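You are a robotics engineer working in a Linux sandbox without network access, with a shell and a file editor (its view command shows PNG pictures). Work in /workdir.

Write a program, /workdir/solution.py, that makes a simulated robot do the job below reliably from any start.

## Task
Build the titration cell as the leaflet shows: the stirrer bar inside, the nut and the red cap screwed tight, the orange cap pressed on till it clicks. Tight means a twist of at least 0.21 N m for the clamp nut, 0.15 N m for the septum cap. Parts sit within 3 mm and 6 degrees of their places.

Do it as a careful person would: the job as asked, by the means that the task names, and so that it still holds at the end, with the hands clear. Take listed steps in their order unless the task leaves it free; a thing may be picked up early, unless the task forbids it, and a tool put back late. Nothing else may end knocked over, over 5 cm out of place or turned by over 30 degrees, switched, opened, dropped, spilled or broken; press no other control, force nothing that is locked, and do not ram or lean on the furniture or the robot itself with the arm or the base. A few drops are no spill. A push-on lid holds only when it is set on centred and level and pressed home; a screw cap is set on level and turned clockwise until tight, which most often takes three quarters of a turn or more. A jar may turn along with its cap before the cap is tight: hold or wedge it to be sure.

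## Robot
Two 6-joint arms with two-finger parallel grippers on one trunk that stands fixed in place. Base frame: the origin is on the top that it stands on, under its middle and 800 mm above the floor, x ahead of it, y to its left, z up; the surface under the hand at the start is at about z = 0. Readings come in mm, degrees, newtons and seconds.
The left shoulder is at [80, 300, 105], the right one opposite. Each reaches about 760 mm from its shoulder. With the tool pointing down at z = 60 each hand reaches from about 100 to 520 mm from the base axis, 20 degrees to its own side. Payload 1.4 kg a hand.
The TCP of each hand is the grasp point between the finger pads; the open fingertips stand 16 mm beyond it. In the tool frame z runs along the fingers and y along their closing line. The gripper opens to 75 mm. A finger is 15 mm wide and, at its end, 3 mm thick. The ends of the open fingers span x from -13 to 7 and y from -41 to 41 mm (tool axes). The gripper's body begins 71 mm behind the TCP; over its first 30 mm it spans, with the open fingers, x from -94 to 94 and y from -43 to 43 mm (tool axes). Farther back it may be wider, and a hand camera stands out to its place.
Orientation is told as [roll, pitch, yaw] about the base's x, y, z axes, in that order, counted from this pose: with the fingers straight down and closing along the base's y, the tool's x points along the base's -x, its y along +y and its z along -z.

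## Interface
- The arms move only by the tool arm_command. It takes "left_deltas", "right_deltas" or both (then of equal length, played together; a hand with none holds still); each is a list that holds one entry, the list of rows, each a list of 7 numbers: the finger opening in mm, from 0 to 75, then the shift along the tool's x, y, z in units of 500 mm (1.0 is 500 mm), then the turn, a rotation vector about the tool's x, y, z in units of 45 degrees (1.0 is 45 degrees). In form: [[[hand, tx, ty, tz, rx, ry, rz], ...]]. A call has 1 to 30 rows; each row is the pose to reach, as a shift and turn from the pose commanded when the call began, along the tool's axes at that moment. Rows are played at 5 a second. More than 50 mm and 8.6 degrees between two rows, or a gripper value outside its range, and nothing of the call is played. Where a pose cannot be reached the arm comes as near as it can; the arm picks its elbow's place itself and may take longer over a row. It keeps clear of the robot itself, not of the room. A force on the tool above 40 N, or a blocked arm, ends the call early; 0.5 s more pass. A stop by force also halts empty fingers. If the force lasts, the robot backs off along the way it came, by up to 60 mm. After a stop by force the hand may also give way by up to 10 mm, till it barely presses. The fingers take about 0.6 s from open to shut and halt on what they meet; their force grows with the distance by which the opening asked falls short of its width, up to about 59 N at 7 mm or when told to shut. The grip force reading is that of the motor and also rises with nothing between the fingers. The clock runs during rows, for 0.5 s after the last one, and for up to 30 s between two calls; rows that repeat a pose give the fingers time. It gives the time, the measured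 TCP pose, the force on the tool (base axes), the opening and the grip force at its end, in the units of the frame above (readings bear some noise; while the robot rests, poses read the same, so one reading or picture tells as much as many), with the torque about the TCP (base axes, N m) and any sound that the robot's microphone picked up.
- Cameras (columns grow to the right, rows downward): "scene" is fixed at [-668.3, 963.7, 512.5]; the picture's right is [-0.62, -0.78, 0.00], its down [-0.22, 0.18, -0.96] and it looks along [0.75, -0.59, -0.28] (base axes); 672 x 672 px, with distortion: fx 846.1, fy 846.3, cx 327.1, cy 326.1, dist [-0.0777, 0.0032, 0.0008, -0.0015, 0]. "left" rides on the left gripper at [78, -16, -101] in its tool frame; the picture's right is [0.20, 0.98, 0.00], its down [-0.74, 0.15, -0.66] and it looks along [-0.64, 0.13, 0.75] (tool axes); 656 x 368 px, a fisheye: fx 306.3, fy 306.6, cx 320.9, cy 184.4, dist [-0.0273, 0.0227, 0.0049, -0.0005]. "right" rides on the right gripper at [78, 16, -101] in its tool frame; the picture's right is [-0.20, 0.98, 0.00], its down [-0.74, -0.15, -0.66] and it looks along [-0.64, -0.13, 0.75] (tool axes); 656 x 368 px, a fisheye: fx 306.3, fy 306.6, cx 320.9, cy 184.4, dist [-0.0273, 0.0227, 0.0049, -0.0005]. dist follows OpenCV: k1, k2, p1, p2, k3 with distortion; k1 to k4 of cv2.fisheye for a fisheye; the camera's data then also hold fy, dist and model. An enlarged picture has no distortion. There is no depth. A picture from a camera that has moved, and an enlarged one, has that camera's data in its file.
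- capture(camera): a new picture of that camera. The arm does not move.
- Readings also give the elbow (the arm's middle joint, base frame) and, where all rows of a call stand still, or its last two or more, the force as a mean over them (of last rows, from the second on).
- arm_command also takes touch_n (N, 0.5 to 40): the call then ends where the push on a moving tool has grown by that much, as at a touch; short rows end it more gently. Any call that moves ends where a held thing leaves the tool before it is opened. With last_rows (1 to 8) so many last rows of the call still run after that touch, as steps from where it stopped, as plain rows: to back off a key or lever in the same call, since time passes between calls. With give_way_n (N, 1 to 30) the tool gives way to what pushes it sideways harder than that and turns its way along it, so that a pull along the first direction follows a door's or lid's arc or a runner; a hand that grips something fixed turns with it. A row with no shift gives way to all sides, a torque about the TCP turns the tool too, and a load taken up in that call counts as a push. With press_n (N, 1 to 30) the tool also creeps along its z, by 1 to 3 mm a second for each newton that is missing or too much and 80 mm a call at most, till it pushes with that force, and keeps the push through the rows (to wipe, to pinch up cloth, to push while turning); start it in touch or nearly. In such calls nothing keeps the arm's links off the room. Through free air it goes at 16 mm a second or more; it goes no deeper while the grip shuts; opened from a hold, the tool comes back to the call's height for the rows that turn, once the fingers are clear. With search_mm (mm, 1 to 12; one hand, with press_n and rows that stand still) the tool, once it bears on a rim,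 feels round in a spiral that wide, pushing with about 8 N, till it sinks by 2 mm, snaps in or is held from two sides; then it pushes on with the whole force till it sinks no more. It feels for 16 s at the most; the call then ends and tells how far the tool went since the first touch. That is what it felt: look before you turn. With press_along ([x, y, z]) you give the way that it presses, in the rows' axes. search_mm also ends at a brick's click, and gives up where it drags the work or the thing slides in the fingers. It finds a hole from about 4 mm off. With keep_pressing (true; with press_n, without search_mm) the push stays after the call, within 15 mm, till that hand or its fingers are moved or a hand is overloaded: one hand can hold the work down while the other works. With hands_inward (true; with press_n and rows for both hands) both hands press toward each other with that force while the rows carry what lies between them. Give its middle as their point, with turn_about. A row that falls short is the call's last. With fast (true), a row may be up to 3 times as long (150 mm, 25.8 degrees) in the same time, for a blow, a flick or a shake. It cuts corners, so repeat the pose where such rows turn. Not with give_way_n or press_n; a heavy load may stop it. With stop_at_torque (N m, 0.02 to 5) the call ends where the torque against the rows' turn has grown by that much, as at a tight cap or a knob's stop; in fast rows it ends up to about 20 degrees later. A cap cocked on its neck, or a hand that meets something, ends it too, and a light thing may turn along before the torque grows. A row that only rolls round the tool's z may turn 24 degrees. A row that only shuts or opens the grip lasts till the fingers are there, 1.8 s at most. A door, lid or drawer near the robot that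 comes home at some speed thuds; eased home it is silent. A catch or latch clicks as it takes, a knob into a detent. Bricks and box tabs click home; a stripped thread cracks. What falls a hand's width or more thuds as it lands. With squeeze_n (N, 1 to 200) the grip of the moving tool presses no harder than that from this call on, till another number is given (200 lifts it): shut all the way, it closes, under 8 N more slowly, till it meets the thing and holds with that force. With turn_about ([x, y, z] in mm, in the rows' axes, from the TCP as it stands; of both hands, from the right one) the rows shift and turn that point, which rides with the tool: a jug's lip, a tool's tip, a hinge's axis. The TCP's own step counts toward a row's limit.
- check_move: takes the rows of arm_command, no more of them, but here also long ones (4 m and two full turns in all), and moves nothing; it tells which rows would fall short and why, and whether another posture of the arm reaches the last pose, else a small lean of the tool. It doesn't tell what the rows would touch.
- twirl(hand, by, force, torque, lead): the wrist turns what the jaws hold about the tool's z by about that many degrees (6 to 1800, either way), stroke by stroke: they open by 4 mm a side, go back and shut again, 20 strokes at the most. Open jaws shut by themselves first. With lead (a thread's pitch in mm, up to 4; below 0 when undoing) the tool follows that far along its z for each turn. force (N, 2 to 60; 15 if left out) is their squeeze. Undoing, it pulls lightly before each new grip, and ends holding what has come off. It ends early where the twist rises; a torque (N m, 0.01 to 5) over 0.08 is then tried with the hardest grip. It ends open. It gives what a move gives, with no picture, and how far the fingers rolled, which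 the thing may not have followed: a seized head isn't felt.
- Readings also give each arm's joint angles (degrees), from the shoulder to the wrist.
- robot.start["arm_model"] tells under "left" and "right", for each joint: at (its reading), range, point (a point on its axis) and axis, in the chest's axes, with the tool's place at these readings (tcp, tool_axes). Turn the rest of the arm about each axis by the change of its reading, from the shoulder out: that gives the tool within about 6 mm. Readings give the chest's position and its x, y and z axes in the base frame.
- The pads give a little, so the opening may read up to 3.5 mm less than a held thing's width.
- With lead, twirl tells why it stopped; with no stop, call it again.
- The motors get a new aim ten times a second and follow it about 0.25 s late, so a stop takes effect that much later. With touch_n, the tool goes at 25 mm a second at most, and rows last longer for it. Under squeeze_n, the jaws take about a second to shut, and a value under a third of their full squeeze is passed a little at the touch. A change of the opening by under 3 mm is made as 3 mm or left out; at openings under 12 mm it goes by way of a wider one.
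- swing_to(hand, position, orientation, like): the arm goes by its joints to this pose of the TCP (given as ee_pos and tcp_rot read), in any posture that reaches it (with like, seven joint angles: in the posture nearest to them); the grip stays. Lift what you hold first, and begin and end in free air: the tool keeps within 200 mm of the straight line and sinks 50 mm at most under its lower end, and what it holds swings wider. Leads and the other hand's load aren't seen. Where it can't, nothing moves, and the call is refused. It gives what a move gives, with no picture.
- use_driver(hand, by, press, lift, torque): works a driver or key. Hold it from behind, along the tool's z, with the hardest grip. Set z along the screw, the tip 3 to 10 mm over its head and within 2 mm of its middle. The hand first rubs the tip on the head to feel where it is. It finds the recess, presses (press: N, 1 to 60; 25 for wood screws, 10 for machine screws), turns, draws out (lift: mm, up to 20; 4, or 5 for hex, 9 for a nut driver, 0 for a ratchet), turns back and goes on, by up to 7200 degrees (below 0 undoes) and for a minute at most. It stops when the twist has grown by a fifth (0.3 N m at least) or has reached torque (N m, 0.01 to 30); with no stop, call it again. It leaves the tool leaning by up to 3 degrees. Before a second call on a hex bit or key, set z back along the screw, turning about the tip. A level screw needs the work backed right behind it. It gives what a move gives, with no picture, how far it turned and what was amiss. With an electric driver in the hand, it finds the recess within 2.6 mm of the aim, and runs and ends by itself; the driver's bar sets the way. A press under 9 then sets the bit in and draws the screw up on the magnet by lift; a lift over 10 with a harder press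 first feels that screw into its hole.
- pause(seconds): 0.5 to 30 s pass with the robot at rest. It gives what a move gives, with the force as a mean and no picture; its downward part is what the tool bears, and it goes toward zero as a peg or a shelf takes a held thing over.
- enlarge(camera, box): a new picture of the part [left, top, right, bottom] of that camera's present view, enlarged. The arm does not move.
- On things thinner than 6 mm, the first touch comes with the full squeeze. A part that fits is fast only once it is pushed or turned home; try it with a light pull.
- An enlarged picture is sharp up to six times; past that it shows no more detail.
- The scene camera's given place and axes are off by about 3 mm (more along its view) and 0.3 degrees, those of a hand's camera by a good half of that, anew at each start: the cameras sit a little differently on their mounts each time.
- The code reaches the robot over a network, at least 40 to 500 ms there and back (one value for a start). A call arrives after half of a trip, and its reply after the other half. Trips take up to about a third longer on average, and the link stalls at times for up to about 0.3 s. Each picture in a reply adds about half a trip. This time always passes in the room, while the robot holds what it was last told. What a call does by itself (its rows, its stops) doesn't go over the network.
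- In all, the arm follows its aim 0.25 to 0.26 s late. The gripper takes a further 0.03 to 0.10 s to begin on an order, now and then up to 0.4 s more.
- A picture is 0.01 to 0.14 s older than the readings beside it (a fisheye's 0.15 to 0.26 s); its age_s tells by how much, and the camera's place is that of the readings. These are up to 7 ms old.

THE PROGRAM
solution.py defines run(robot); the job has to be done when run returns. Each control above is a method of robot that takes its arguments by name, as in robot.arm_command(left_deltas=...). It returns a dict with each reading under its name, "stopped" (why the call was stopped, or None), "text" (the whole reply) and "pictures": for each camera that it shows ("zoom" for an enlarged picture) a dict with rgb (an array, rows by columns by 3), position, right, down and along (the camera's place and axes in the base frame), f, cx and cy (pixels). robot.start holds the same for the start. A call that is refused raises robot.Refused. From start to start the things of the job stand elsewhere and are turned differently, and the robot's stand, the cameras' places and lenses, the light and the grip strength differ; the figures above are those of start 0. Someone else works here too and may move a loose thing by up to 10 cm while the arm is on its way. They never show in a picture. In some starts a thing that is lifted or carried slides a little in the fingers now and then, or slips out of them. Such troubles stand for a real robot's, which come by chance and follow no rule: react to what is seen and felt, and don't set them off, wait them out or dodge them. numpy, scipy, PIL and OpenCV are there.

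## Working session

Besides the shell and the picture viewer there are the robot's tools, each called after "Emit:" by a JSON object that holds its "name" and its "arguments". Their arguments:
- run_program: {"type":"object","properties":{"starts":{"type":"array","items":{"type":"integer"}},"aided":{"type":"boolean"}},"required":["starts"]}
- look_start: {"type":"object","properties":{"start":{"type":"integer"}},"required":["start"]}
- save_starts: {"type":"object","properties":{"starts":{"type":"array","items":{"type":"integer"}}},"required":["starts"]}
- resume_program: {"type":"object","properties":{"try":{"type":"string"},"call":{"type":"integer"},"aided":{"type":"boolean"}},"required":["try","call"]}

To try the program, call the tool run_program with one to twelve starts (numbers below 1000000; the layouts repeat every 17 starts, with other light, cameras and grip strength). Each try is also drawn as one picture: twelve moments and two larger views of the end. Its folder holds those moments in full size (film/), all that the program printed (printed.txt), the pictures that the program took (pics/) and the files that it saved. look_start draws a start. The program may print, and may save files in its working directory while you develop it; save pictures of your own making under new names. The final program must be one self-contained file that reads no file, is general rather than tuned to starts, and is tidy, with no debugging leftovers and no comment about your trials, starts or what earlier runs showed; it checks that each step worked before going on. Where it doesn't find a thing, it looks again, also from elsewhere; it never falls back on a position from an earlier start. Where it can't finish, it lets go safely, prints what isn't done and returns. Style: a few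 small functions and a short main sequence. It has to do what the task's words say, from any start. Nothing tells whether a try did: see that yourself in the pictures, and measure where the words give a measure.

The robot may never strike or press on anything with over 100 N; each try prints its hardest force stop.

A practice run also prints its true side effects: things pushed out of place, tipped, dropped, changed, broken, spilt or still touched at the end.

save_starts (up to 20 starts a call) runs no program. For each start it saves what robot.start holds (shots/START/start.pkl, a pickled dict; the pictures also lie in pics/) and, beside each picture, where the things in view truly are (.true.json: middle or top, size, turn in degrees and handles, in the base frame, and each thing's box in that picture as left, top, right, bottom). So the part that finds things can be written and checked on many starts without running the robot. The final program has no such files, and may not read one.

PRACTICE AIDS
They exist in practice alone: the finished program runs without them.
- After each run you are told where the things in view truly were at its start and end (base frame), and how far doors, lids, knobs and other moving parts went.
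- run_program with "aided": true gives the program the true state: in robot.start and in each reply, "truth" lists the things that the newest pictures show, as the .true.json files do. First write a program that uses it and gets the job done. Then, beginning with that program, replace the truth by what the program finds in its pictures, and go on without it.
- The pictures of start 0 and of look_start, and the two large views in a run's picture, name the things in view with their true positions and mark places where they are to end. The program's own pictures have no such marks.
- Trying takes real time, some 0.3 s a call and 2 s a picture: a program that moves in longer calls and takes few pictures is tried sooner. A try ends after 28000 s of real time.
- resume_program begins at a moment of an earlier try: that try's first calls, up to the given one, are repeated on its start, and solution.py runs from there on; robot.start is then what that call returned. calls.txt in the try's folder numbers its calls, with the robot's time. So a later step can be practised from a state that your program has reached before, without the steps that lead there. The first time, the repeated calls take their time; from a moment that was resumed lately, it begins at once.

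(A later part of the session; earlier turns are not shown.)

Emit:
{"name": "run_program", "arguments": {"starts": [400,401,402,404,405,407,408,410], "aided": true}}

```text
start 400: the program crashed; ended at 287 s after 101 calls; force stops 0; side effects: none; picture: runs/033_start400/film.png
truly, at the start (base frame, mm): titration stand middle [340.0, -150.0, 67.0], turned -90.0 degrees; cell lid middle [113.0, -129.0, 24.0], turned -155.0 degrees; stirrer bar middle [343.0, -246.0, 15.0], turned 35.0 degrees; septum middle [297.0, -313.0, 8.0], turned -13.0 degrees; yellow stopper middle [377.0, -460.0, 16.0], turned 8.0 degrees; blue indicator electrode middle [474.0, -285.0, 65.0], turned -99.0 degrees; green generator electrode middle [467.0, -153.0, 49.0], turned -96.0 degrees; drying tube middle [465.0, -341.0, 69.0], turned -99.0 degrees; clamp nut middle [568.0, -96.0, 9.0], turned -27.0 degrees; septum cap middle [329.0, 254.0, 11.0], turned -113.0 degrees; drying tube cap middle [197.0, -341.0, 8.0], turned -161.0 degrees; electrode holder middle [473.0, -285.0, 25.0], turned -99.0 degrees; stopper holder middle [260.0, -390.0, 11.0], turned -90.0 degrees; leaflet middle [582.0, 167.0, 133.0], turned -89.0 degrees
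truly, at the end (base frame, mm): titration stand middle [340.0, -150.0, 67.0], turned -90.0 degrees; cell lid middle [113.0, -129.0, 24.0], turned -155.0 degrees; stirrer bar middle [343.0, -246.0, 15.0], turned 35.0 degrees; septum middle [297.0, -313.0, 8.0], turned -13.0 degrees; yellow stopper middle [377.0, -460.0, 16.0], turned 8.0 degrees; blue indicator electrode middle [474.0, -285.0, 65.0], turned -99.0 degrees; green generator electrode middle [467.0, -153.0, 49.0], turned -96.0 degrees; drying tube middle [465.0, -341.0, 69.0], turned -99.0 degrees; clamp nut middle [568.0, -96.0, 9.0], turned -27.0 degrees; septum cap middle [329.0, 254.0, 11.0], turned -113.0 degrees; drying tube cap middle [197.0, -341.0, 8.0], turned -161.0 degrees; stopper holder middle [260.0, -390.0, 11.0], turned -90.0 degrees; leaflet middle [582.0, 167.0, 133.0], turned -89.0 degrees; electrode holder middle [473.0, -285.0, 25.0], turned -99.0 degrees
Traceback (most recent call last):
  File "solution.py", line 2138, in run
    survey(rig)
    ~~~~~~^^^^^
  File "solution.py", line 2077, in g
    r=f(*a,**k)
  File "solution.py", line 1415, in survey
    view = scan(rig, side, names)
  File "solution.py", line 1377, in scan
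    recognise(world, rig.picture(side, around) if part.round else view, name, spot)
    ~~~~~~~~~^^^^^^^^^^^^^^^^^^^^^^^^^^^^^^^^^^^^^^^^^^^^^^^^^^^^^^^^^^^^^^^^^^^^^^
  File "solution.py", line 2043, in identify_
    Dev.quiet=True; ident(world,view,name,spot); Dev.quiet=False; t=Dev.known.get(name); ok=world.knows(name)
                    ~~~~~^^^^^^^^^^^^^^^^^^^^^^
  File "solution.py", line 1342, in recognise
    for poses, degrees in rests(name):
                          ~~~~~^^^^^^
  File "solution.py", line 1331, in rests
    return ways + [([tipped(part, 180)], (0.2, 0.2, 1))] * (part.length < 40 and name != BAR)
                  ~~~~~~~~~~~~~~~~~~~~~~~~~~~~~~~~~~~~~~~^~~~~~~~~~~~~~~~~~~~~~~~~~~~~~~~~~~~
TypeError: can't multiply sequence by non-int of type 'numpy.bool'

start 401: the program crashed; ended at 258 s after 112 calls; force stops 0; side effects: none; picture: runs/033_start401/film.png
truly, at the start (base frame, mm): titration stand middle [373.0, -35.0, 67.0], turned -29.0 degrees; cell lid middle [241.0, 205.0, 24.0], turned -33.0 degrees; stirrer bar middle [102.0, 103.0, 15.0], turned -40.0 degrees; septum middle [149.0, -310.0, 8.0], turned -60.0 degrees; blue indicator electrode middle [318.0, -258.0, 65.0], turned -104.0 degrees; green generator electrode middle [142.0, 71.0, 49.0], turned 34.0 degrees; drying tube middle [304.0, -312.0, 69.0], turned -104.0 degrees; clamp nut middle [232.0, 34.0, 9.0], turned 162.0 degrees; septum cap middle [276.0, 374.0, 11.0], turned 14.0 degrees; drying tube cap middle [234.0, 90.0, 8.0], turned -132.0 degrees; electrode holder middle [318.0, -258.0, 25.0], turned -104.0 degrees; leaflet middle [533.0, 329.0, 133.0], turned -90.0 degrees; stopper holder middle [210.0, -240.0, 11.0], turned -90.0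 degrees
truly, at the end (base frame, mm): titration stand middle [373.0, -35.0, 67.0], turned -29.0 degrees; cell lid middle [241.0, 205.0, 24.0], turned -33.0 degrees; stirrer bar middle [102.0, 103.0, 15.0], turned -40.0 degrees; septum middle [149.0, -310.0, 8.0], turned -60.0 degrees; yellow stopper middle [193.0, -70.0, 16.0], turned 118.0 degrees; blue indicator electrode middle [318.0, -258.0, 65.0], turned -104.0 degrees; green generator electrode middle [142.0, 71.0, 49.0], turned 34.0 degrees; drying tube middle [304.0, -312.0, 69.0], turned -104.0 degrees; clamp nut middle [232.0, 34.0, 9.0], turned 162.0 degrees; septum cap middle [276.0, 374.0, 11.0], turned 14.0 degrees; drying tube cap middle [234.0, 90.0, 8.0], turned -132.0 degrees; electrode holder middle [318.0, -258.0, 25.0], turned -104.0 degrees; stopper holder middle [210.0, -240.0, 11.0], turned -90.0 degrees; leaflet middle [533.0, 329.0, 133.0], turned -90.0 degrees
Traceback (most recent call last):
  File "solution.py", line 2138, in run
    survey(rig)
    ~~~~~~^^^^^
  File "solution.py", line 2077, in g
    r=f(*a,**k)
  File "solution.py", line 1415, in survey
    view = scan(rig, side, names)
  File "solution.py", line 1377, in scan
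    recognise(world, rig.picture(side, around) if part.round else view, name, spot)
    ~~~~~~~~~^^^^^^^^^^^^^^^^^^^^^^^^^^^^^^^^^^^^^^^^^^^^^^^^^^^^^^^^^^^^^^^^^^^^^^
  File "solution.py", line 2043, in identify_
    Dev.quiet=True; ident(world,view,name,spot); Dev.quiet=False; t=Dev.known.get(name); ok=world.knows(name)
                    ~~~~~^^^^^^^^^^^^^^^^^^^^^^
  File "solution.py", line 1342, in recognise
    for poses, degrees in rests(name):
                          ~~~~~^^^^^^
  File "solution.py", line 1331, in rests
    return ways + [([tipped(part, 180)], (0.2, 0.2, 1))] * (part.length < 40 and name != BAR)
                  ~~~~~~~~~~~~~~~~~~~~~~~~~~~~~~~~~~~~~~~^~~~~~~~~~~~~~~~~~~~~~~~~~~~~~~~~~~~
TypeError: can't multiply sequence by non-int of type 'numpy.bool'

start 402: the program crashed; ended at 310 s after 113 calls; force stops 0; side effects: none; picture: runs/033_start402/film.png
truly, at the start (base frame, mm): titration stand middle [194.0, -93.0, 67.0], turned -78.0 degrees; cell lid middle [135.0, 100.0, 24.0], turned 6.0 degrees; stirrer bar middle [357.0, -451.0, 15.0], turned 150.0 degrees; septum middle [299.0, -494.0, 8.0], turned 65.0 degrees; yellow stopper middle [352.0, -90.0, 16.0], turned 129.0 degrees; blue indicator electrode middle [406.0, -329.0, 65.0], turned -84.0 degrees; green generator electrode middle [333.0, 9.0, 49.0], turned -91.0 degrees; drying tube middle [412.0, -384.0, 69.0], turned -84.0 degrees; clamp nut middle [284.0, 76.0, 9.0], turned -75.0 degrees; septum cap middle [398.0, -144.0, 11.0], turned -2.0 degrees; drying tube cap middle [345.0, -171.0, 8.0], turned 96.0 degrees; leaflet middle [508.0, 224.0, 133.0], turned -88.0 degrees; stopper holder middle [210.0, -340.0, 11.0], turned -90.0 degrees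; electrode holder middle [406.0, -329.0, 25.0], turned -84.0 degrees
truly, at the end (base frame, mm): titration stand middle [194.0, -93.0, 67.0], turned -78.0 degrees; cell lid middle [135.0, 100.0, 24.0], turned 6.0 degrees; stirrer bar middle [357.0, -451.0, 15.0], turned 150.0 degrees; septum middle [299.0, -494.0, 8.0], turned 65.0 degrees; yellow stopper middle [352.0, -90.0, 16.0], turned 129.0 degrees; blue indicator electrode middle [406.0, -329.0, 65.0], turned -84.0 degrees; green generator electrode middle [333.0, 9.0, 49.0], turned -91.0 degrees; drying tube middle [412.0, -384.0, 69.0], turned -84.0 degrees; clamp nut middle [284.0, 76.0, 9.0], turned -75.0 degrees; septum cap middle [398.0, -144.0, 11.0], turned -2.0 degrees; drying tube cap middle [345.0, -171.0, 8.0], turned 96.0 degrees; stopper holder middle [210.0, -340.0, 11.0], turned -90.0 degrees; leaflet middle [508.0, 224.0, 133.0], turned -88.0 degrees
Traceback (most recent call last):
  File "solution.py", line 2138, in run
    survey(rig)
    ~~~~~~^^^^^
  File "solution.py", line 2077, in g
    r=f(*a,**k)
  File "solution.py", line 1415, in survey
    view = scan(rig, side, names)
  File "solution.py", line 1377, in scan
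    recognise(world, rig.picture(side, around) if part.round else view, name, spot)
    ~~~~~~~~~^^^^^^^^^^^^^^^^^^^^^^^^^^^^^^^^^^^^^^^^^^^^^^^^^^^^^^^^^^^^^^^^^^^^^^
  File "solution.py", line 2043, in identify_
    Dev.quiet=True; ident(world,view,name,spot); Dev.quiet=False; t=Dev.known.get(name); ok=world.knows(name)
                    ~~~~~^^^^^^^^^^^^^^^^^^^^^^
  File "solution.py", line 1342, in recognise
    for poses, degrees in rests(name):
                          ~~~~~^^^^^^
  File "solution.py", line 1331, in rests
    return ways + [([tipped(part, 180)], (0.2, 0.2, 1))] * (part.length < 40 and name != BAR)
                  ~~~~~~~~~~~~~~~~~~~~~~~~~~~~~~~~~~~~~~~^~~~~~~~~~~~~~~~~~~~~~~~~~~~~~~~~~~~
TypeError: can't multiply sequence by non-int of type 'numpy.bool'

start 404: the program crashed; ended at 231 s after 101 calls; force stops 0; side effects: none; picture: runs/033_start404/film.png
truly, at the start (base frame, mm): titration stand middle [327.0, -81.0, 67.0], turned -19.0 degrees; cell lid middle [152.0, 135.0, 24.0], turned 50.0 degrees; stirrer bar middle [296.0, -345.0, 15.0], turned -105.0 degrees; septum middle [299.0, -290.0, 8.0], turned 36.0 degrees; yellow stopper middle [517.0, -480.0, 16.0], turned 116.0 degrees; blue indicator electrode middle [468.0, -358.0, 65.0], turned -67.0 degrees; green generator electrode middle [123.0, -171.0, 49.0], turned -58.0 degrees; drying tube middle [490.0, -409.0, 69.0], turned -67.0 degrees; clamp nut middle [392.0, 67.0, 9.0], turned 37.0 degrees; septum cap middle [289.0, 51.0, 11.0], turned -93.0 degrees; drying tube cap middle [355.0, -285.0, 8.0], turned -78.0 degrees; stopper holder middle [260.0, -390.0, 11.0], turned -90.0 degrees; leaflet middle [569.0, 121.0, 133.0], turned -90.0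 degrees; electrode holder middle [468.0, -358.0, 25.0], turned -67.0 degrees
truly, at the end (base frame, mm): titration stand middle [327.0, -81.0, 67.0], turned -19.0 degrees; cell lid middle [152.0, 135.0, 24.0], turned 50.0 degrees; stirrer bar middle [296.0, -345.0, 15.0], turned -105.0 degrees; septum middle [299.0, -290.0, 8.0], turned 36.0 degrees; yellow stopper middle [517.0, -480.0, 16.0], turned 116.0 degrees; blue indicator electrode middle [468.0, -358.0, 65.0], turned -67.0 degrees; green generator electrode middle [123.0, -171.0, 49.0], turned -58.0 degrees; drying tube middle [490.0, -409.0, 69.0], turned -67.0 degrees; clamp nut middle [392.0, 67.0, 9.0], turned 37.0 degrees; septum cap middle [289.0, 51.0, 11.0], turned -93.0 degrees; drying tube cap middle [355.0, -285.0, 8.0], turned -78.0 degrees; stopper holder middle [260.0, -390.0, 11.0], turned -90.0 degrees; electrode holder middle [468.0, -358.0, 25.0], turned -67.0 degrees; leaflet middle [569.0, 121.0, 133.0], turned -90.0 degrees
Traceback (most recent call last):
  File "solution.py", line 2138, in run
    survey(rig)
    ~~~~~~^^^^^
  File "solution.py", line 2077, in g
    r=f(*a,**k)
  File "solution.py", line 1415, in survey
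    view = scan(rig, side, names)
  File "solution.py", line 1377, in scan
    recognise(world, rig.picture(side, around) if part.round else view, name, spot)
    ~~~~~~~~~^^^^^^^^^^^^^^^^^^^^^^^^^^^^^^^^^^^^^^^^^^^^^^^^^^^^^^^^^^^^^^^^^^^^^^
  File "solution.py", line 2043, in identify_
    Dev.quiet=True; ident(world,view,name,spot); Dev.quiet=False; t=Dev.known.get(name); ok=world.knows(name)
                    ~~~~~^^^^^^^^^^^^^^^^^^^^^^
  File "solution.py", line 1342, in recognise
    for poses, degrees in rests(name):
                          ~~~~~^^^^^^
  File "solution.py", line 1331, in rests
    return ways + [([tipped(part, 180)], (0.2, 0.2, 1))] * (part.length < 40 and name != BAR)
                  ~~~~~~~~~~~~~~~~~~~~~~~~~~~~~~~~~~~~~~~^~~~~~~~~~~~~~~~~~~~~~~~~~~~~~~~~~~~
TypeError: can't multiply sequence by non-int of type 'numpy.bool'

start 405: the program crashed; ended at 246 s after 106 calls; force stops 0; side effects: none; picture: runs/033_start405/film.png
truly, at the start (base frame, mm): titration stand middle [437.0, 98.0, 67.0], turned 87.0 degrees; cell lid middle [220.0, 379.0, 24.0], turned 22.0 degrees; stirrer bar middle [307.0, -114.0, 15.0], turned 164.0 degrees; septum middle [460.0, -73.0, 8.0], turned 22.0 degrees; yellow stopper middle [378.0, -190.0, 16.0], turned 9.0 degrees; blue indicator electrode middle [386.0, -74.0, 65.0], turned -102.0 degrees; green generator electrode middle [326.0, -207.0, 49.0], turned -21.0 degrees; drying tube middle [374.0, -129.0, 69.0], turned -102.0 degrees; clamp nut middle [367.0, 435.0, 9.0], turned 111.0 degrees; septum cap middle [370.0, 232.0, 11.0], turned -39.0 degrees; drying tube cap middle [285.0, 94.0, 8.0], turned -75.0 degrees; leaflet middle [542.0, 485.0, 133.0], turned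 -95.0 degrees; electrode holder middle [386.0, -74.0, 25.0], turned -102.0 degrees; stopper holder middle [260.0, -90.0, 11.0], turned -90.0 degrees
truly, at the end (base frame, mm): titration stand middle [437.0, 98.0, 67.0], turned 87.0 degrees; cell lid middle [220.0, 379.0, 24.0], turned 22.0 degrees; stirrer bar middle [307.0, -114.0, 15.0], turned 164.0 degrees; septum middle [460.0, -73.0, 8.0], turned 22.0 degrees; yellow stopper middle [378.0, -190.0, 16.0], turned 9.0 degrees; blue indicator electrode middle [386.0, -74.0, 65.0], turned -102.0 degrees; green generator electrode middle [326.0, -207.0, 49.0], turned -21.0 degrees; drying tube middle [374.0, -129.0, 69.0], turned -102.0 degrees; clamp nut middle [367.0, 435.0, 9.0], turned 111.0 degrees; septum cap middle [370.0, 232.0, 11.0], turned -39.0 degrees; drying tube cap middle [285.0, 94.0, 8.0], turned -75.0 degrees; stopper holder middle [260.0, -90.0, 11.0], turned -90.0 degrees; electrode holder middle [386.0, -74.0, 25.0], turned -102.0 degrees; leaflet middle [542.0, 485.0, 133.0], turned -95.0 degrees
Traceback (most recent call last):
  File "solution.py", line 2138, in run
    survey(rig)
    ~~~~~~^^^^^
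  File "solution.py", line 2077, in g
    r=f(*a,**k)
  File "solution.py", line 1415, in survey
    view = scan(rig, side, names)
  File "solution.py", line 1377, in scan
    recognise(world, rig.picture(side, around) if part.round else view, name, spot)
    ~~~~~~~~~^^^^^^^^^^^^^^^^^^^^^^^^^^^^^^^^^^^^^^^^^^^^^^^^^^^^^^^^^^^^^^^^^^^^^^
  File "solution.py", line 2043, in identify_
    Dev.quiet=True; ident(world,view,name,spot); Dev.quiet=False; t=Dev.known.get(name); ok=world.knows(name)
                    ~~~~~^^^^^^^^^^^^^^^^^^^^^^
  File "solution.py", line 1342, in recognise
    for poses, degrees in rests(name):
                          ~~~~~^^^^^^
  File "solution.py", line 1331, in rests
    return ways + [([tipped(part, 180)], (0.2, 0.2, 1))] * (part.length < 40 and name != BAR)
                  ~~~~~~~~~~~~~~~~~~~~~~~~~~~~~~~~~~~~~~~^~~~~~~~~~~~~~~~~~~~~~~~~~~~~~~~~~~~
TypeError: can't multiply sequence by non-int of type 'numpy.bool'

start 407: the program crashed; ended at 273 s after 108 calls; force stops 0; side effects: none; picture: runs/033_start407/film.png
truly, at the start (base frame, mm): titration stand middle [291.0, 29.0, 67.0], turned -83.0 degrees; cell lid middle [138.0, 447.0, 24.0], turned 47.0 degrees; stirrer bar middle [412.0, -124.0, 15.0], turned -92.0 degrees; septum middle [442.0, -31.0, 8.0], turned -141.0 degrees; yellow stopper middle [414.0, -362.0, 16.0], turned 128.0 degrees; blue indicator electrode middle [468.0, -190.0, 65.0], turned -101.0 degrees; drying tube middle [457.0, -245.0, 69.0], turned -101.0 degrees; clamp nut middle [318.0, 158.0, 9.0], turned -3.0 degrees; septum cap middle [340.0, 387.0, 11.0], turned -144.0 degrees; drying tube cap middle [285.0, 345.0, 8.0], turned -146.0 degrees; electrode holder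 middle [468.0, -190.0, 25.0], turned -101.0 degrees; leaflet middle [583.0, 323.0, 133.0], turned -90.0 degrees; stopper holder middle [260.0, -190.0, 11.0], turned -90.0 degrees
truly, at the end (base frame, mm): titration stand middle [291.0, 29.0, 67.0], turned -83.0 degrees; cell lid middle [138.0, 447.0, 24.0], turned 47.0 degrees; stirrer bar middle [412.0, -124.0, 15.0], turned -92.0 degrees; septum middle [442.0, -31.0, 8.0], turned -141.0 degrees; yellow stopper middle [414.0, -362.0, 16.0], turned 128.0 degrees; blue indicator electrode middle [468.0, -190.0, 65.0], turned -101.0 degrees; green generator electrode middle [121.0, -184.0, 49.0], turned -155.0 degrees; drying tube middle [457.0, -245.0, 69.0], turned -101.0 degrees; clamp nut middle [318.0, 158.0, 9.0], turned -3.0 degrees; septum cap middle [340.0, 387.0, 11.0], turned -144.0 degrees; drying tube cap middle [285.0, 345.0, 8.0], turned -146.0 degrees; stopper holder middle [260.0, -190.0, 11.0], turned -90.0 degrees; leaflet middle [583.0, 323.0, 133.0], turned -90.0 degrees; electrode holder middle [468.0, -190.0, 25.0], turned -101.0 degrees
Traceback (most recent call last):
  File "solution.py", line 2138, in run
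    survey(rig)
    ~~~~~~^^^^^
  File "solution.py", line 2077, in g
    r=f(*a,**k)
  File "solution.py", line 1415, in survey
    view = scan(rig, side, names)
  File "solution.py", line 1377, in scan
    recognise(world, rig.picture(side, around) if part.round else view, name, spot)
    ~~~~~~~~~^^^^^^^^^^^^^^^^^^^^^^^^^^^^^^^^^^^^^^^^^^^^^^^^^^^^^^^^^^^^^^^^^^^^^^
  File "solution.py", line 2043, in identify_
    Dev.quiet=True; ident(world,view,name,spot); Dev.quiet=False; t=Dev.known.get(name); ok=world.knows(name)
                    ~~~~~^^^^^^^^^^^^^^^^^^^^^^
  File "solution.py", line 1342, in recognise
    for poses, degrees in rests(name):
                          ~~~~~^^^^^^
  File "solution.py", line 1331, in rests
    return ways + [([tipped(part, 180)], (0.2, 0.2, 1))] * (part.length < 40 and name != BAR)
                  ~~~~~~~~~~~~~~~~~~~~~~~~~~~~~~~~~~~~~~~^~~~~~~~~~~~~~~~~~~~~~~~~~~~~~~~~~~~
TypeError: can't multiply sequence by non-int of type 'numpy.bool'

start 408: the program crashed; ended at 238 s after 106 calls; force stops 0; side effects: none; picture: runs/033_start408/film.png
truly, at the start (base frame, mm): titration stand middle [320.0, 26.0, 67.0], turned 175.0 degrees; cell lid middle [239.0, 266.0, 24.0], turned 118.0 degrees; stirrer bar middle [191.0, 136.0, 15.0], turned -168.0 degrees; septum middle [388.0, -332.0, 8.0], turned -74.0 degrees; yellow stopper middle [517.0, -110.0, 16.0], turned -107.0 degrees; blue indicator electrode middle [352.0, -202.0, 65.0], turned -87.0 degrees; green generator electrode middle [468.0, 102.0, 49.0], turned -169.0 degrees; drying tube middle [355.0, -258.0, 69.0], turned -87.0 degrees; clamp nut middle [182.0, 448.0, 9.0], turned 175.0 degrees; septum cap middle [315.0, 411.0, 11.0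], turned 129.0 degrees; drying tube cap middle [196.0, -39.0, 8.0], turned -54.0 degrees; electrode holder middle [352.0, -202.0, 25.0], turned -87.0 degrees; leaflet middle [565.0, 360.0, 133.0], turned -86.0 degrees; stopper holder middle [260.0, -190.0, 11.0], turned -90.0 degrees
truly, at the end (base frame, mm): titration stand middle [320.0, 26.0, 67.0], turned 175.0 degrees; cell lid middle [239.0, 266.0, 24.0], turned 118.0 degrees; stirrer bar middle [191.0, 136.0, 15.0], turned -168.0 degrees; septum middle [388.0, -332.0, 8.0], turned -74.0 degrees; yellow stopper middle [517.0, -110.0, 16.0], turned -107.0 degrees; blue indicator electrode middle [352.0, -202.0, 65.0], turned -87.0 degrees; green generator electrode middle [468.0, 102.0, 49.0], turned -169.0 degrees; drying tube middle [355.0, -258.0, 69.0], turned -87.0 degrees; clamp nut middle [182.0, 448.0, 9.0], turned 175.0 degrees; septum cap middle [315.0, 411.0, 11.0], turned 129.0 degrees; drying tube cap middle [196.0, -39.0, 8.0], turned -54.0 degrees; stopper holder middle [260.0, -190.0, 11.0], turned -90.0 degrees; electrode holder middle [352.0, -202.0, 25.0], turned -87.0 degrees; leaflet middle [565.0, 360.0, 133.0], turned -86.0 degrees
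Traceback (most recent call last):
  File "solution.py", line 2138, in run
    survey(rig)
    ~~~~~~^^^^^
  File "solution.py", line 2077, in g
    r=f(*a,**k)
  File "solution.py", line 1415, in survey
    view = scan(rig, side, names)
  File "solution.py", line 1377, in scan
    recognise(world, rig.picture(side, around) if part.round else view, name, spot)
    ~~~~~~~~~^^^^^^^^^^^^^^^^^^^^^^^^^^^^^^^^^^^^^^^^^^^^^^^^^^^^^^^^^^^^^^^^^^^^^^
  File "solution.py", line 2043, in identify_
    Dev.quiet=True; ident(world,view,name,spot); Dev.quiet=False; t=Dev.known.get(name); ok=world.knows(name)
                    ~~~~~^^^^^^^^^^^^^^^^^^^^^^
  File "solution.py", line 1342, in recognise
    for poses, degrees in rests(name):
                          ~~~~~^^^^^^
  File "solution.py", line 1331, in rests
    return ways + [([tipped(part, 180)], (0.2, 0.2, 1))] * (part.length < 40 and name != BAR)
                  ~~~~~~~~~~~~~~~~~~~~~~~~~~~~~~~~~~~~~~~^~~~~~~~~~~~~~~~~~~~~~~~~~~~~~~~~~~~
TypeError: can't multiply sequence by non-int of type 'numpy.bool'

start 410: the program crashed; ended at 834 s after 268 calls; force stops 0; side effects: none; picture: runs/033_start410/film.png
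truly, at the start (base frame, mm): titration stand middle [340.0, 150.0, 67.0], turned -90.0 degrees; cell lid middle [287.0, 553.0, 24.0], turned -121.0 degrees; stirrer bar middle [447.0, 149.0, 15.0], turned -32.0 degrees; septum middle [434.0, -2.0, 8.0], turned 132.0 degrees; yellow stopper middle [453.0, -150.0, 16.0], turned -166.0 degrees; blue indicator electrode middle [381.0, -110.0, 65.0], turned -91.0 degrees; green generator electrode middle [129.0, -179.0, 49.0], turned -71.0 degrees; drying tube middle [380.0, -166.0, 69.0], turned -91.0 degrees; clamp nut middle [222.0, 217.0, 9.0], turned -77.0 degrees; septum cap middle [263.0, 299.0, 11.0], turned -78.0 degrees; drying tube cap middle [375.0, 41.0, 8.0], turned -56.0 degrees; electrode holder middle [381.0, -110.0, 25.0], turned -91.0 degrees; leaflet middle [563.0, 464.0, 133.0], turned -85.0 degrees; stopper holder middle [260.0, -90.0, 11.0], turned -90.0 degrees
truly, at the end (base frame, mm): titration stand middle [328.0, 200.0, 67.0], turned -93.0 degrees; cell lid middle [287.0, 553.0, 24.0], turned -121.0 degrees; stirrer bar middle [447.0, 149.0, 15.0], turned -32.0 degrees; septum middle [434.0, -2.0, 8.0], turned 132.0 degrees; yellow stopper middle [453.0, -150.0, 16.0], turned -166.0 degrees; blue indicator electrode middle [381.0, -110.0, 65.0], turned -91.0 degrees; green generator electrode middle [129.0, -179.0, 49.0], turned -71.0 degrees; drying tube middle [380.0, -166.0, 69.0], turned -91.0 degrees; clamp nut middle [222.0, 217.0, 9.0], turned -77.0 degrees; septum cap middle [263.0, 299.0, 11.0], turned -78.0 degrees; drying tube cap middle [375.0, 41.0, 8.0], turned -56.0 degrees; stopper holder middle [260.0, -90.0, 11.0], turned -90.0 degrees; electrode holder middle [381.0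, -110.0, 25.0], turned -91.0 degrees
Traceback (most recent call last):
  File "solution.py", line 2138, in run
    survey(rig)
    ~~~~~~^^^^^
  File "solution.py", line 2077, in g
    r=f(*a,**k)
  File "solution.py", line 1415, in survey
    view = scan(rig, side, names)
  File "solution.py", line 1377, in scan
    recognise(world, rig.picture(side, around) if part.round else view, name, spot)
    ~~~~~~~~~^^^^^^^^^^^^^^^^^^^^^^^^^^^^^^^^^^^^^^^^^^^^^^^^^^^^^^^^^^^^^^^^^^^^^^
  File "solution.py", line 2043, in identify_
    Dev.quiet=True; ident(world,view,name,spot); Dev.quiet=False; t=Dev.known.get(name); ok=world.knows(name)
                    ~~~~~^^^^^^^^^^^^^^^^^^^^^^
  File "solution.py", line 1342, in recognise
    for poses, degrees in rests(name):
                          ~~~~~^^^^^^
  File "solution.py", line 1331, in rests
    return ways + [([tipped(part, 180)], (0.2, 0.2, 1))] * (part.length < 40 and name != BAR)
                  ~~~~~~~~~~~~~~~~~~~~~~~~~~~~~~~~~~~~~~~^~~~~~~~~~~~~~~~~~~~~~~~~~~~~~~~~~~~
TypeError: can't multiply sequence by non-int of type 'numpy.bool'
```

```bash
cd /workdir && ls && ls src dev | head -150 && wc -l src/*
```

```text
dev
pics
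runs
shots
solution.py
src
start0
dev:
all56.sh
b1.py
b2.py
b3.py
b4.py
b5.py
base.py
crop.py
devtools.py
dig.sh
ex.py
fake.py
filmcrop.py
final.sh
final_v1.py
final_v2.py
lay.py
lib.py
m2.py
main1.py
main10.py
main11.py
main12.py
main13.py
main14.py
main2.py
main20.py
main3.py
main4.py
main5.py
main6.py
main7.py
main8.py
main9.py
meas.py
mk.sh
mont.py
patch.py
prof.py
sh.py
src_027_with_LOG
src_v2
t1.py
t10.py
t11.py
t12.py
t13.py
t14.py
t15.py
t16.py
t17.py
t18.py
t19.py
t2.py
t20.py
t21.py
t22.py
t23.py
t24.py
t25.py
t26.py
t27.py
t28.py
t29.py
t3.py
t30.py
t31.py
t32.py
t33.py
t34.py
t35.py
t36.py
t37.py
t4.py
t40.py
t41.py
t42.py
t43.py
t44.py
t45.py
t46.py
t47.py
t48.py
t49.py
t5.py
t50.py
t51.py
t52.py
t53.py
t53b.py
t54.py
t55.py
t56.py
t57.py
t58.py
t59.py
t6.py
t60.py
t61.py
t62.py
t63.py
t64.py
t7.py
t8.py
t9.py
timeline.py

src:
10_geometry.py
20_solids.py
30_parts.py
40_vision.py
50_kinematics.py
55_world.py
60_planning.py
70_rig.py
75_finding.py
80_skills.py
90_main.py
   89 src/10_geometry.py
  123 src/20_solids.py
  126 src/30_parts.py
  137 src/40_vision.py
   98 src/50_kinematics.py
  201 src/55_world.py
  333 src/60_planning.py
  134 src/70_rig.py
  264 src/75_finding.py
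  380 src/80_skills.py
  101 src/90_main.py
 1986 total
```

```bash
cd /workdir && cat src/75_finding.py
```

```text
# ---------------------------------------------------------------- finding things

HUES = {"red": (2, 9, 0.25), "orange": (23.5, 8, 0.3), "green": (137, 25, 0.22), "blue": (222, 7, 0.45),
        "yellow": (44, 10, 0.3), "brass": (48, 17, 0.25), "tan": (42, 20, 0.1), "pale blue": (208, 8, 0.2)}
POSTS = [(10, 60), (-40, 90), (-60, 110), (-20, -90), (10, -110)]  # turret and roll of the raised hand
HOLDERS = ["electrode holder", "stopper holder"]
LARGE = ["lid", "stand", *HOLDERS]
SMALL = [name for colour in [*HUES, "grey"] for name in STEPS if PARTS[name].round and PARTS[name].colour == colour]


def bench(cell, height=0):
    """A grid of places over the bench."""
    x, y = np.meshgrid(np.arange(-80, 720, cell), np.arange(-720, 720, cell), indexing="ij")
    return np.dstack([x, y, np.full(x.shape, height)]).astype(float)


def from_above(view, image, places):
    """The values of an image at those of the places that are near enough to the camera."""
    values = cv2.remap(np.float32(image), np.float32(view.project(places)), None, cv2.INTER_LINEAR)
    return values * (norm(places - view.eye, axis=2) < 600)


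def tint(view, colour):
    """How well each pixel has a colour (0 to 1), with the camera's cast taken out."""
    hue, saturation, value = cv2.split(cv2.cvtColor(np.float32(view.smooth / view.cast / 255), cv2.COLOR_RGB2HSV))
    if colour in HUES:
        middle, width, least = HUES[colour]
        glare = 0.6 * ((middle + 60) % 120 - 60) * (view.smooth.max(2) > 240)  # glare shifts the hue this way
        off = wrap(hue - middle) - np.clip(wrap(hue - middle), np.minimum(glare, 0), np.maximum(glare, 0))
        return np.exp(-(off / width) ** 4) * np.clip((saturation - least) / 0.08 + 0.5, 0, 1)
    if colour in ("white", "paper"):
        strength = (value - 0.33) / 0.15
    else:
        around = cv2.medianBlur(np.uint8(np.clip(value * 255, 0, 255)), 21) / 255
        strength = (abs(np.log((value + 0.05) / (around + 0.05))) - 0.04) / 0.7
    return np.float32(np.clip(strength, 0, 1) * np.clip((0.3 - saturation) / 0.1, 0, 1))


def silhouette(view, clouds):
    """The pixels within the outline of any of some convex clouds."""
    mask = np.zeros(view.rgb.shape[:2], np.uint8)
    for points in clouds:
        points = points[(points - view.eye) @ view.T[:3, 2] > 5]
        if len(points) > 2:
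            cv2.fillConvexPoly(mask, cv2.convexHull(np.int32(np.clip(view.project(points), -9e3, 9e3).round())), 1)
    return mask


def pieces(bodies):
    return [carry(T, solid.rough) for solids, T in bodies for solid in solids]


def uncovered(world, view, colour="grey"):
    """The pixels that show neither the robot nor a known thing that could pass for this colour."""
    unlike = {"grey": [], "white": [], "pale blue": [], "paper": ["leaflet"]}.get(colour, ["stand", *HOLDERS])
    bodies = [(PARTS[name].solids, world[name]) for name in world.things if name not in unlike]
    return 1 - cv2.dilate(silhouette(view, pieces(bodies + world.both_arms() + MOUNTS)), np.ones((5, 5)))


def spots(world, view, part):
    """Places where a picture shows a patch of a part's colour and size, the clearest first."""
    cell = max(2, part.mark_radius / 5)
    places, radius = bench(cell, part.mark[2] + part.foot), part.mark_radius / cell
    free = uncovered(world, view, part.colour)
    plan, shown = (from_above(view, image, places) for image in (tint(view, part.colour) * free, free))
    middle, around = (cv2.GaussianBlur(plan, (0, 0), k * radius) for k in (0.6, 1.6))
    score = (middle - 1.3 * around) * (cv2.GaussianBlur(shown, (0, 0), 0.6 * radius) > 0.6)
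    peaks = (score == cv2.dilate(score, np.ones((int(2 * radius) | 1,) * 2))) & (score > 0.06)
    return places[peaks][np.argsort(-score[peaks])]


def likeness(world, view, part, T):
    """How well a part's colour fills its outline and stays inside it (at most 1)."""
    paint, free = tint(view, part.colour), uncovered(world, view, part.colour)
    inside = silhouette(view, [carry(T, part.paint)])
    width = int(0.2 * np.sqrt(inside.sum())) + 1
    around = cv2.dilate(inside, np.ones((2 * width + 1,) * 2)) * (1 - inside)
    return (((2 * paint - 1) * inside - paint * around) * free).sum() / ((inside * free).sum() + 20)


def rests(name):
    """The ways in which a thing may rest, each with the doubt in its tilt and turn."""
    part = PARTS[name]
    if not part.round:
        return [([spin(a) for a in range(0, 360, 10)], (0.2, 0.2, 10))]
    ways = [([pose(UP * part.foot)], (1, 1, 1) if part.foot else (0.2, 0.2, 1)),
            ([spin(a) @ tipped(part, 90) for a in range(0, 360, 15)], (5, 5, 10))]
    return ways + [([tipped(part, 180)], (0.2, 0.2, 1))] * (part.length < 40 and name != BAR)


def on_ray(eye, point, height):
    return eye + (point - eye) * (height - eye[2]) / (point[2] - eye[2])


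def recognise(world, view, name, spot):
    """Fit a thing to a spot of its colour.  If edges and colour speak for it, it becomes known."""
    part, best = PARTS[name], (0.62, None, None)
    in_view = 0.5 if part.round else 0.4 if name in world.parent.values() else 0.8  # what it carries hides it
    for poses, degrees in rests(name):
        guesses = [shifted(T, on_ray(view.eye, spot, mark[2]) - mark) for T in poses for mark in [carry(T, part.mark)]]
        view.screens = world.screens(view.eye, spot, 2 * part.size) + world.both_arms()
        for T in seek(view, part.solids, guesses, 4 + part.mark_radius * 0.7, 0.3 + part.size / 50, 4):
            place = on_ray(view.eye, T[:3, 3], poses[0][2, 3])
            prior = pose(place, T[:3, :3]), spread((50, 50, 1 if place[2] > 3 else 0.2), degrees)
            world.put(name, *prior)
            (share, lesson), shown = world.match(view, name, True, 1 + part.size / 25), world.shows(view, name)
            world.forget(name)
            if share > 0.42 and shown > in_view:
                plain = name == "lid" or part.colour in ("white", "grey")
                colour = 0.1 if plain else likeness(world, view, part, nudged(prior[0], lesson[2]))
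                evidence = share + colour * (0.1 if name in HOLDERS else 0.3) - (0 if upright(T) else 0.05)
                if colour >= 0.1 and evidence > best[0]:
                    best = (evidence, prior, lesson)
    if best[1]:
        world.put(name, *best[1])
        world.learn(*best[2])


def missing(world, names):
    return [name for name in names if not world.knows(name)]


def scan(rig, side, names):
    """Correct an arm's flaws by the large things that its camera sees, then look for the named things."""
    world, view = rig.world, rig.picture(side)
    for name in filter(world.knows, LARGE):
        if world.shows(view, name) > 0.6 and norm(world[name][:3, 3] - view.eye) < 600:
            world.measure(view, name, CLEAR, True)
    for name in missing(world, names):
        part, view.T = PARTS[name], world[view.camera]
        for spot in spots(world, view, part)[:3 if part.round else 5]:
            if not world.knows(name):
                around = spot + STAR * (norm(part.hull - part.mark, axis=1).max() + 10)
                recognise(world, rig.picture(side, around) if part.round else view, name, spot)
    view.T = world[view.camera]
    return view


def tour(rig):
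    """Take each hand, held high, through its posts; yields the side at each of them."""
    for side in SIDES:
        rig.grip[side] = 10
        for post in POSTS:
            rig.park(side, *post)
            yield side
        rig.park(side)


def place_leaflet(world, sightings):
    """Find the pose at which the leaflet looks white in all pictures, and the bench around it does not."""
    slope = np.linspace((0, -91, 7), (0, 30, 180), 10)
    inside = [*np.linspace((-204, -91, 7), (204, -91, 7), 20), *(slope + (204, 0, 0)), *(slope - (204, 0, 0))]
    outside = [*np.linspace((-204, -106, 0), (204, -106, 0), 20), *(slope + (218, 0, 0)), *(slope - (218, 0, 0))]
    best = np.array([540.0, 0, -90])
    for span, count in (((130, 600, 15), (21, 61, 7)), ((14, 60, 5), (9, 25, 9))):
        tries = best + np.array(list(itertools.product(*map(np.linspace, np.negative(span), span, count))))
        places = carry(np.array([pose((x, y, 0)) @ spin(turn) for x, y, turn in tries]), np.array(inside + outside))
        white, shown = sum(np.array([from_above(view, image, places) for image in images])
                           for view, *images in sightings)
        score = (2 * white - shown) / (shown + 1) @ np.repeat([1, -0.7], 40) / 68
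        best = tries[score.argmax()]
    if score.max() > 0.1:
        world.put("leaflet", pose((*best[:2], 0)) @ spin(best[2]), spread(3, 1))


def survey(rig):
    """Find everything.  The large things come first, as they show the arms' flaws and hide the others."""
    world = rig.world
    for names, checks in ((LARGE, []), (LARGE, [LARGE]), (SMALL, [LARGE, SMALL])):
        sightings = []
        for side in tour(rig):
            view = scan(rig, side, names)
            free = uncovered(world, view, "paper")
            sightings.append((view, tint(view, "paper") * free, free))
        place_leaflet(world, sightings)
        for group in checks:
            search(rig, group)
    for name in world.things:
        if not upright(world[name]):
            tell_ends(rig, name)


def visit(rig, points, eyes, name=None):
    """Take a hand to where it sees some points, from high up and unlike earlier eyes.  Returns its side."""
    world = rig.world
    for side in sorted(SIDES, key=lambda side: -SIDES[side] * points[:, 1].mean()):
        rig.park(other(side))
        keep_off = [robot_cloud(world, other(side), world[other(side)])]
        goal = viewpoint(world, side, points, 300, keep_off, eyes[-2:], name, floor=105)
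        rig.grip[side] = 10
        if goal is not None and rig.travel(side, goal):
            eyes.append(world[side + " camera"][:3, 3])
            return side
    return None


def search(rig, names, near=None):
    """Look from ever new places, first around a given one, till each named thing is seen from two sides."""
    world, places = rig.world, bench(20, 10)
    need = np.float32(norm(places[..., :2] - (60, 0), axis=2) < 620) * (places[..., 0] < 590)
    if near is not None:
        need += 100 * np.exp(-(norm(places[..., :2] - near[:2], axis=2) / 110) ** 2)
    need *= Room(world).tree.query(places)[0] > 5
    eyes, doubtful = [], list(names)
    for _ in range(30):
        for name in filter(world.knows, list(doubtful)):
            if inspect(rig, name):
                doubtful.remove(name)
            else:
                world.forget(name)
        if not doubtful:
            break
        target = places.reshape(-1, 3)[cv2.GaussianBlur(need, (0, 0), 2.5).argmax()]
        side = visit(rig, target + circle(6) * 30, eyes)
        if side:
            view = scan(rig, side, names)
            near_enough = norm(places - view.eye, axis=2) < 480
            need *= 1 - 0.85 * from_above(view, uncovered(world, view), places) * near_enough
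        need *= 1 - 0.6 * np.float32(norm(places - target, axis=2) < 60)


def inspect(rig, name):
    """Look at where a thing should be, if need be from a second side.  False if it is not there."""
    world, part = rig.world, PARTS[name]
    eyes = [world[side + " camera"][:3, 3] for side in SIDES]
    for _ in range(2):
        side = visit(rig, carry(world[name], part.cloud[::len(part.cloud) // 20]), eyes, name)
        if side is None or rig.look(side, name, CLEAR if name in HOLDERS else FOUND, True):
            return True
    return False


def tell_ends(rig, name):
    """See from three sides whether a part that has fallen is the other way round than it seemed."""
    world, part, T = rig.world, PARTS[name], rig.world[name]
    flipped = T @ pose(part.mark, rot([180, 0, 0])) @ pose(-part.mark)
    ways = [T, shifted(flipped, -UP * carry(flipped, part.hull)[:, 2].min())]
    eyes, votes, around = [], np.array([5.0, 0]), np.vstack([carry(way, part.hull) for way in ways])
    for _ in range(3):
        side = visit(rig, around[::8], eyes, name)
        if side:
            view = rig.picture(side, around)
            for k, way in enumerate(ways):
                world.put(name, way, spread((4, 4, 1), 3))
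                votes[k] += (world.match(view, name)[0] - 0.45) * len(view.outline(part.solids, way, 1)[0])
    world.put(name, ways[votes.argmax()], spread((4, 4, 1), 3))
    inspect(rig, name)


def find_again(rig, name, near):
    """Search for a thing that is not where it was: a large one from the posts, a small one from nearby."""
    world, part = rig.world, PARTS[name]
    world.forget(name)
    for side in () if part.round else tour(rig):
        scan(rig, side, [name])
        if world.knows(name):
            break
    search(rig, [name], near)
    if not world.knows(name) and name not in HOLDERS:
        raise Stuck(f"the {name} is lost")
    if part.round and name != BAR and not (part.length > 40 and upright(world[name])):
        tell_ends(rig, name)
```

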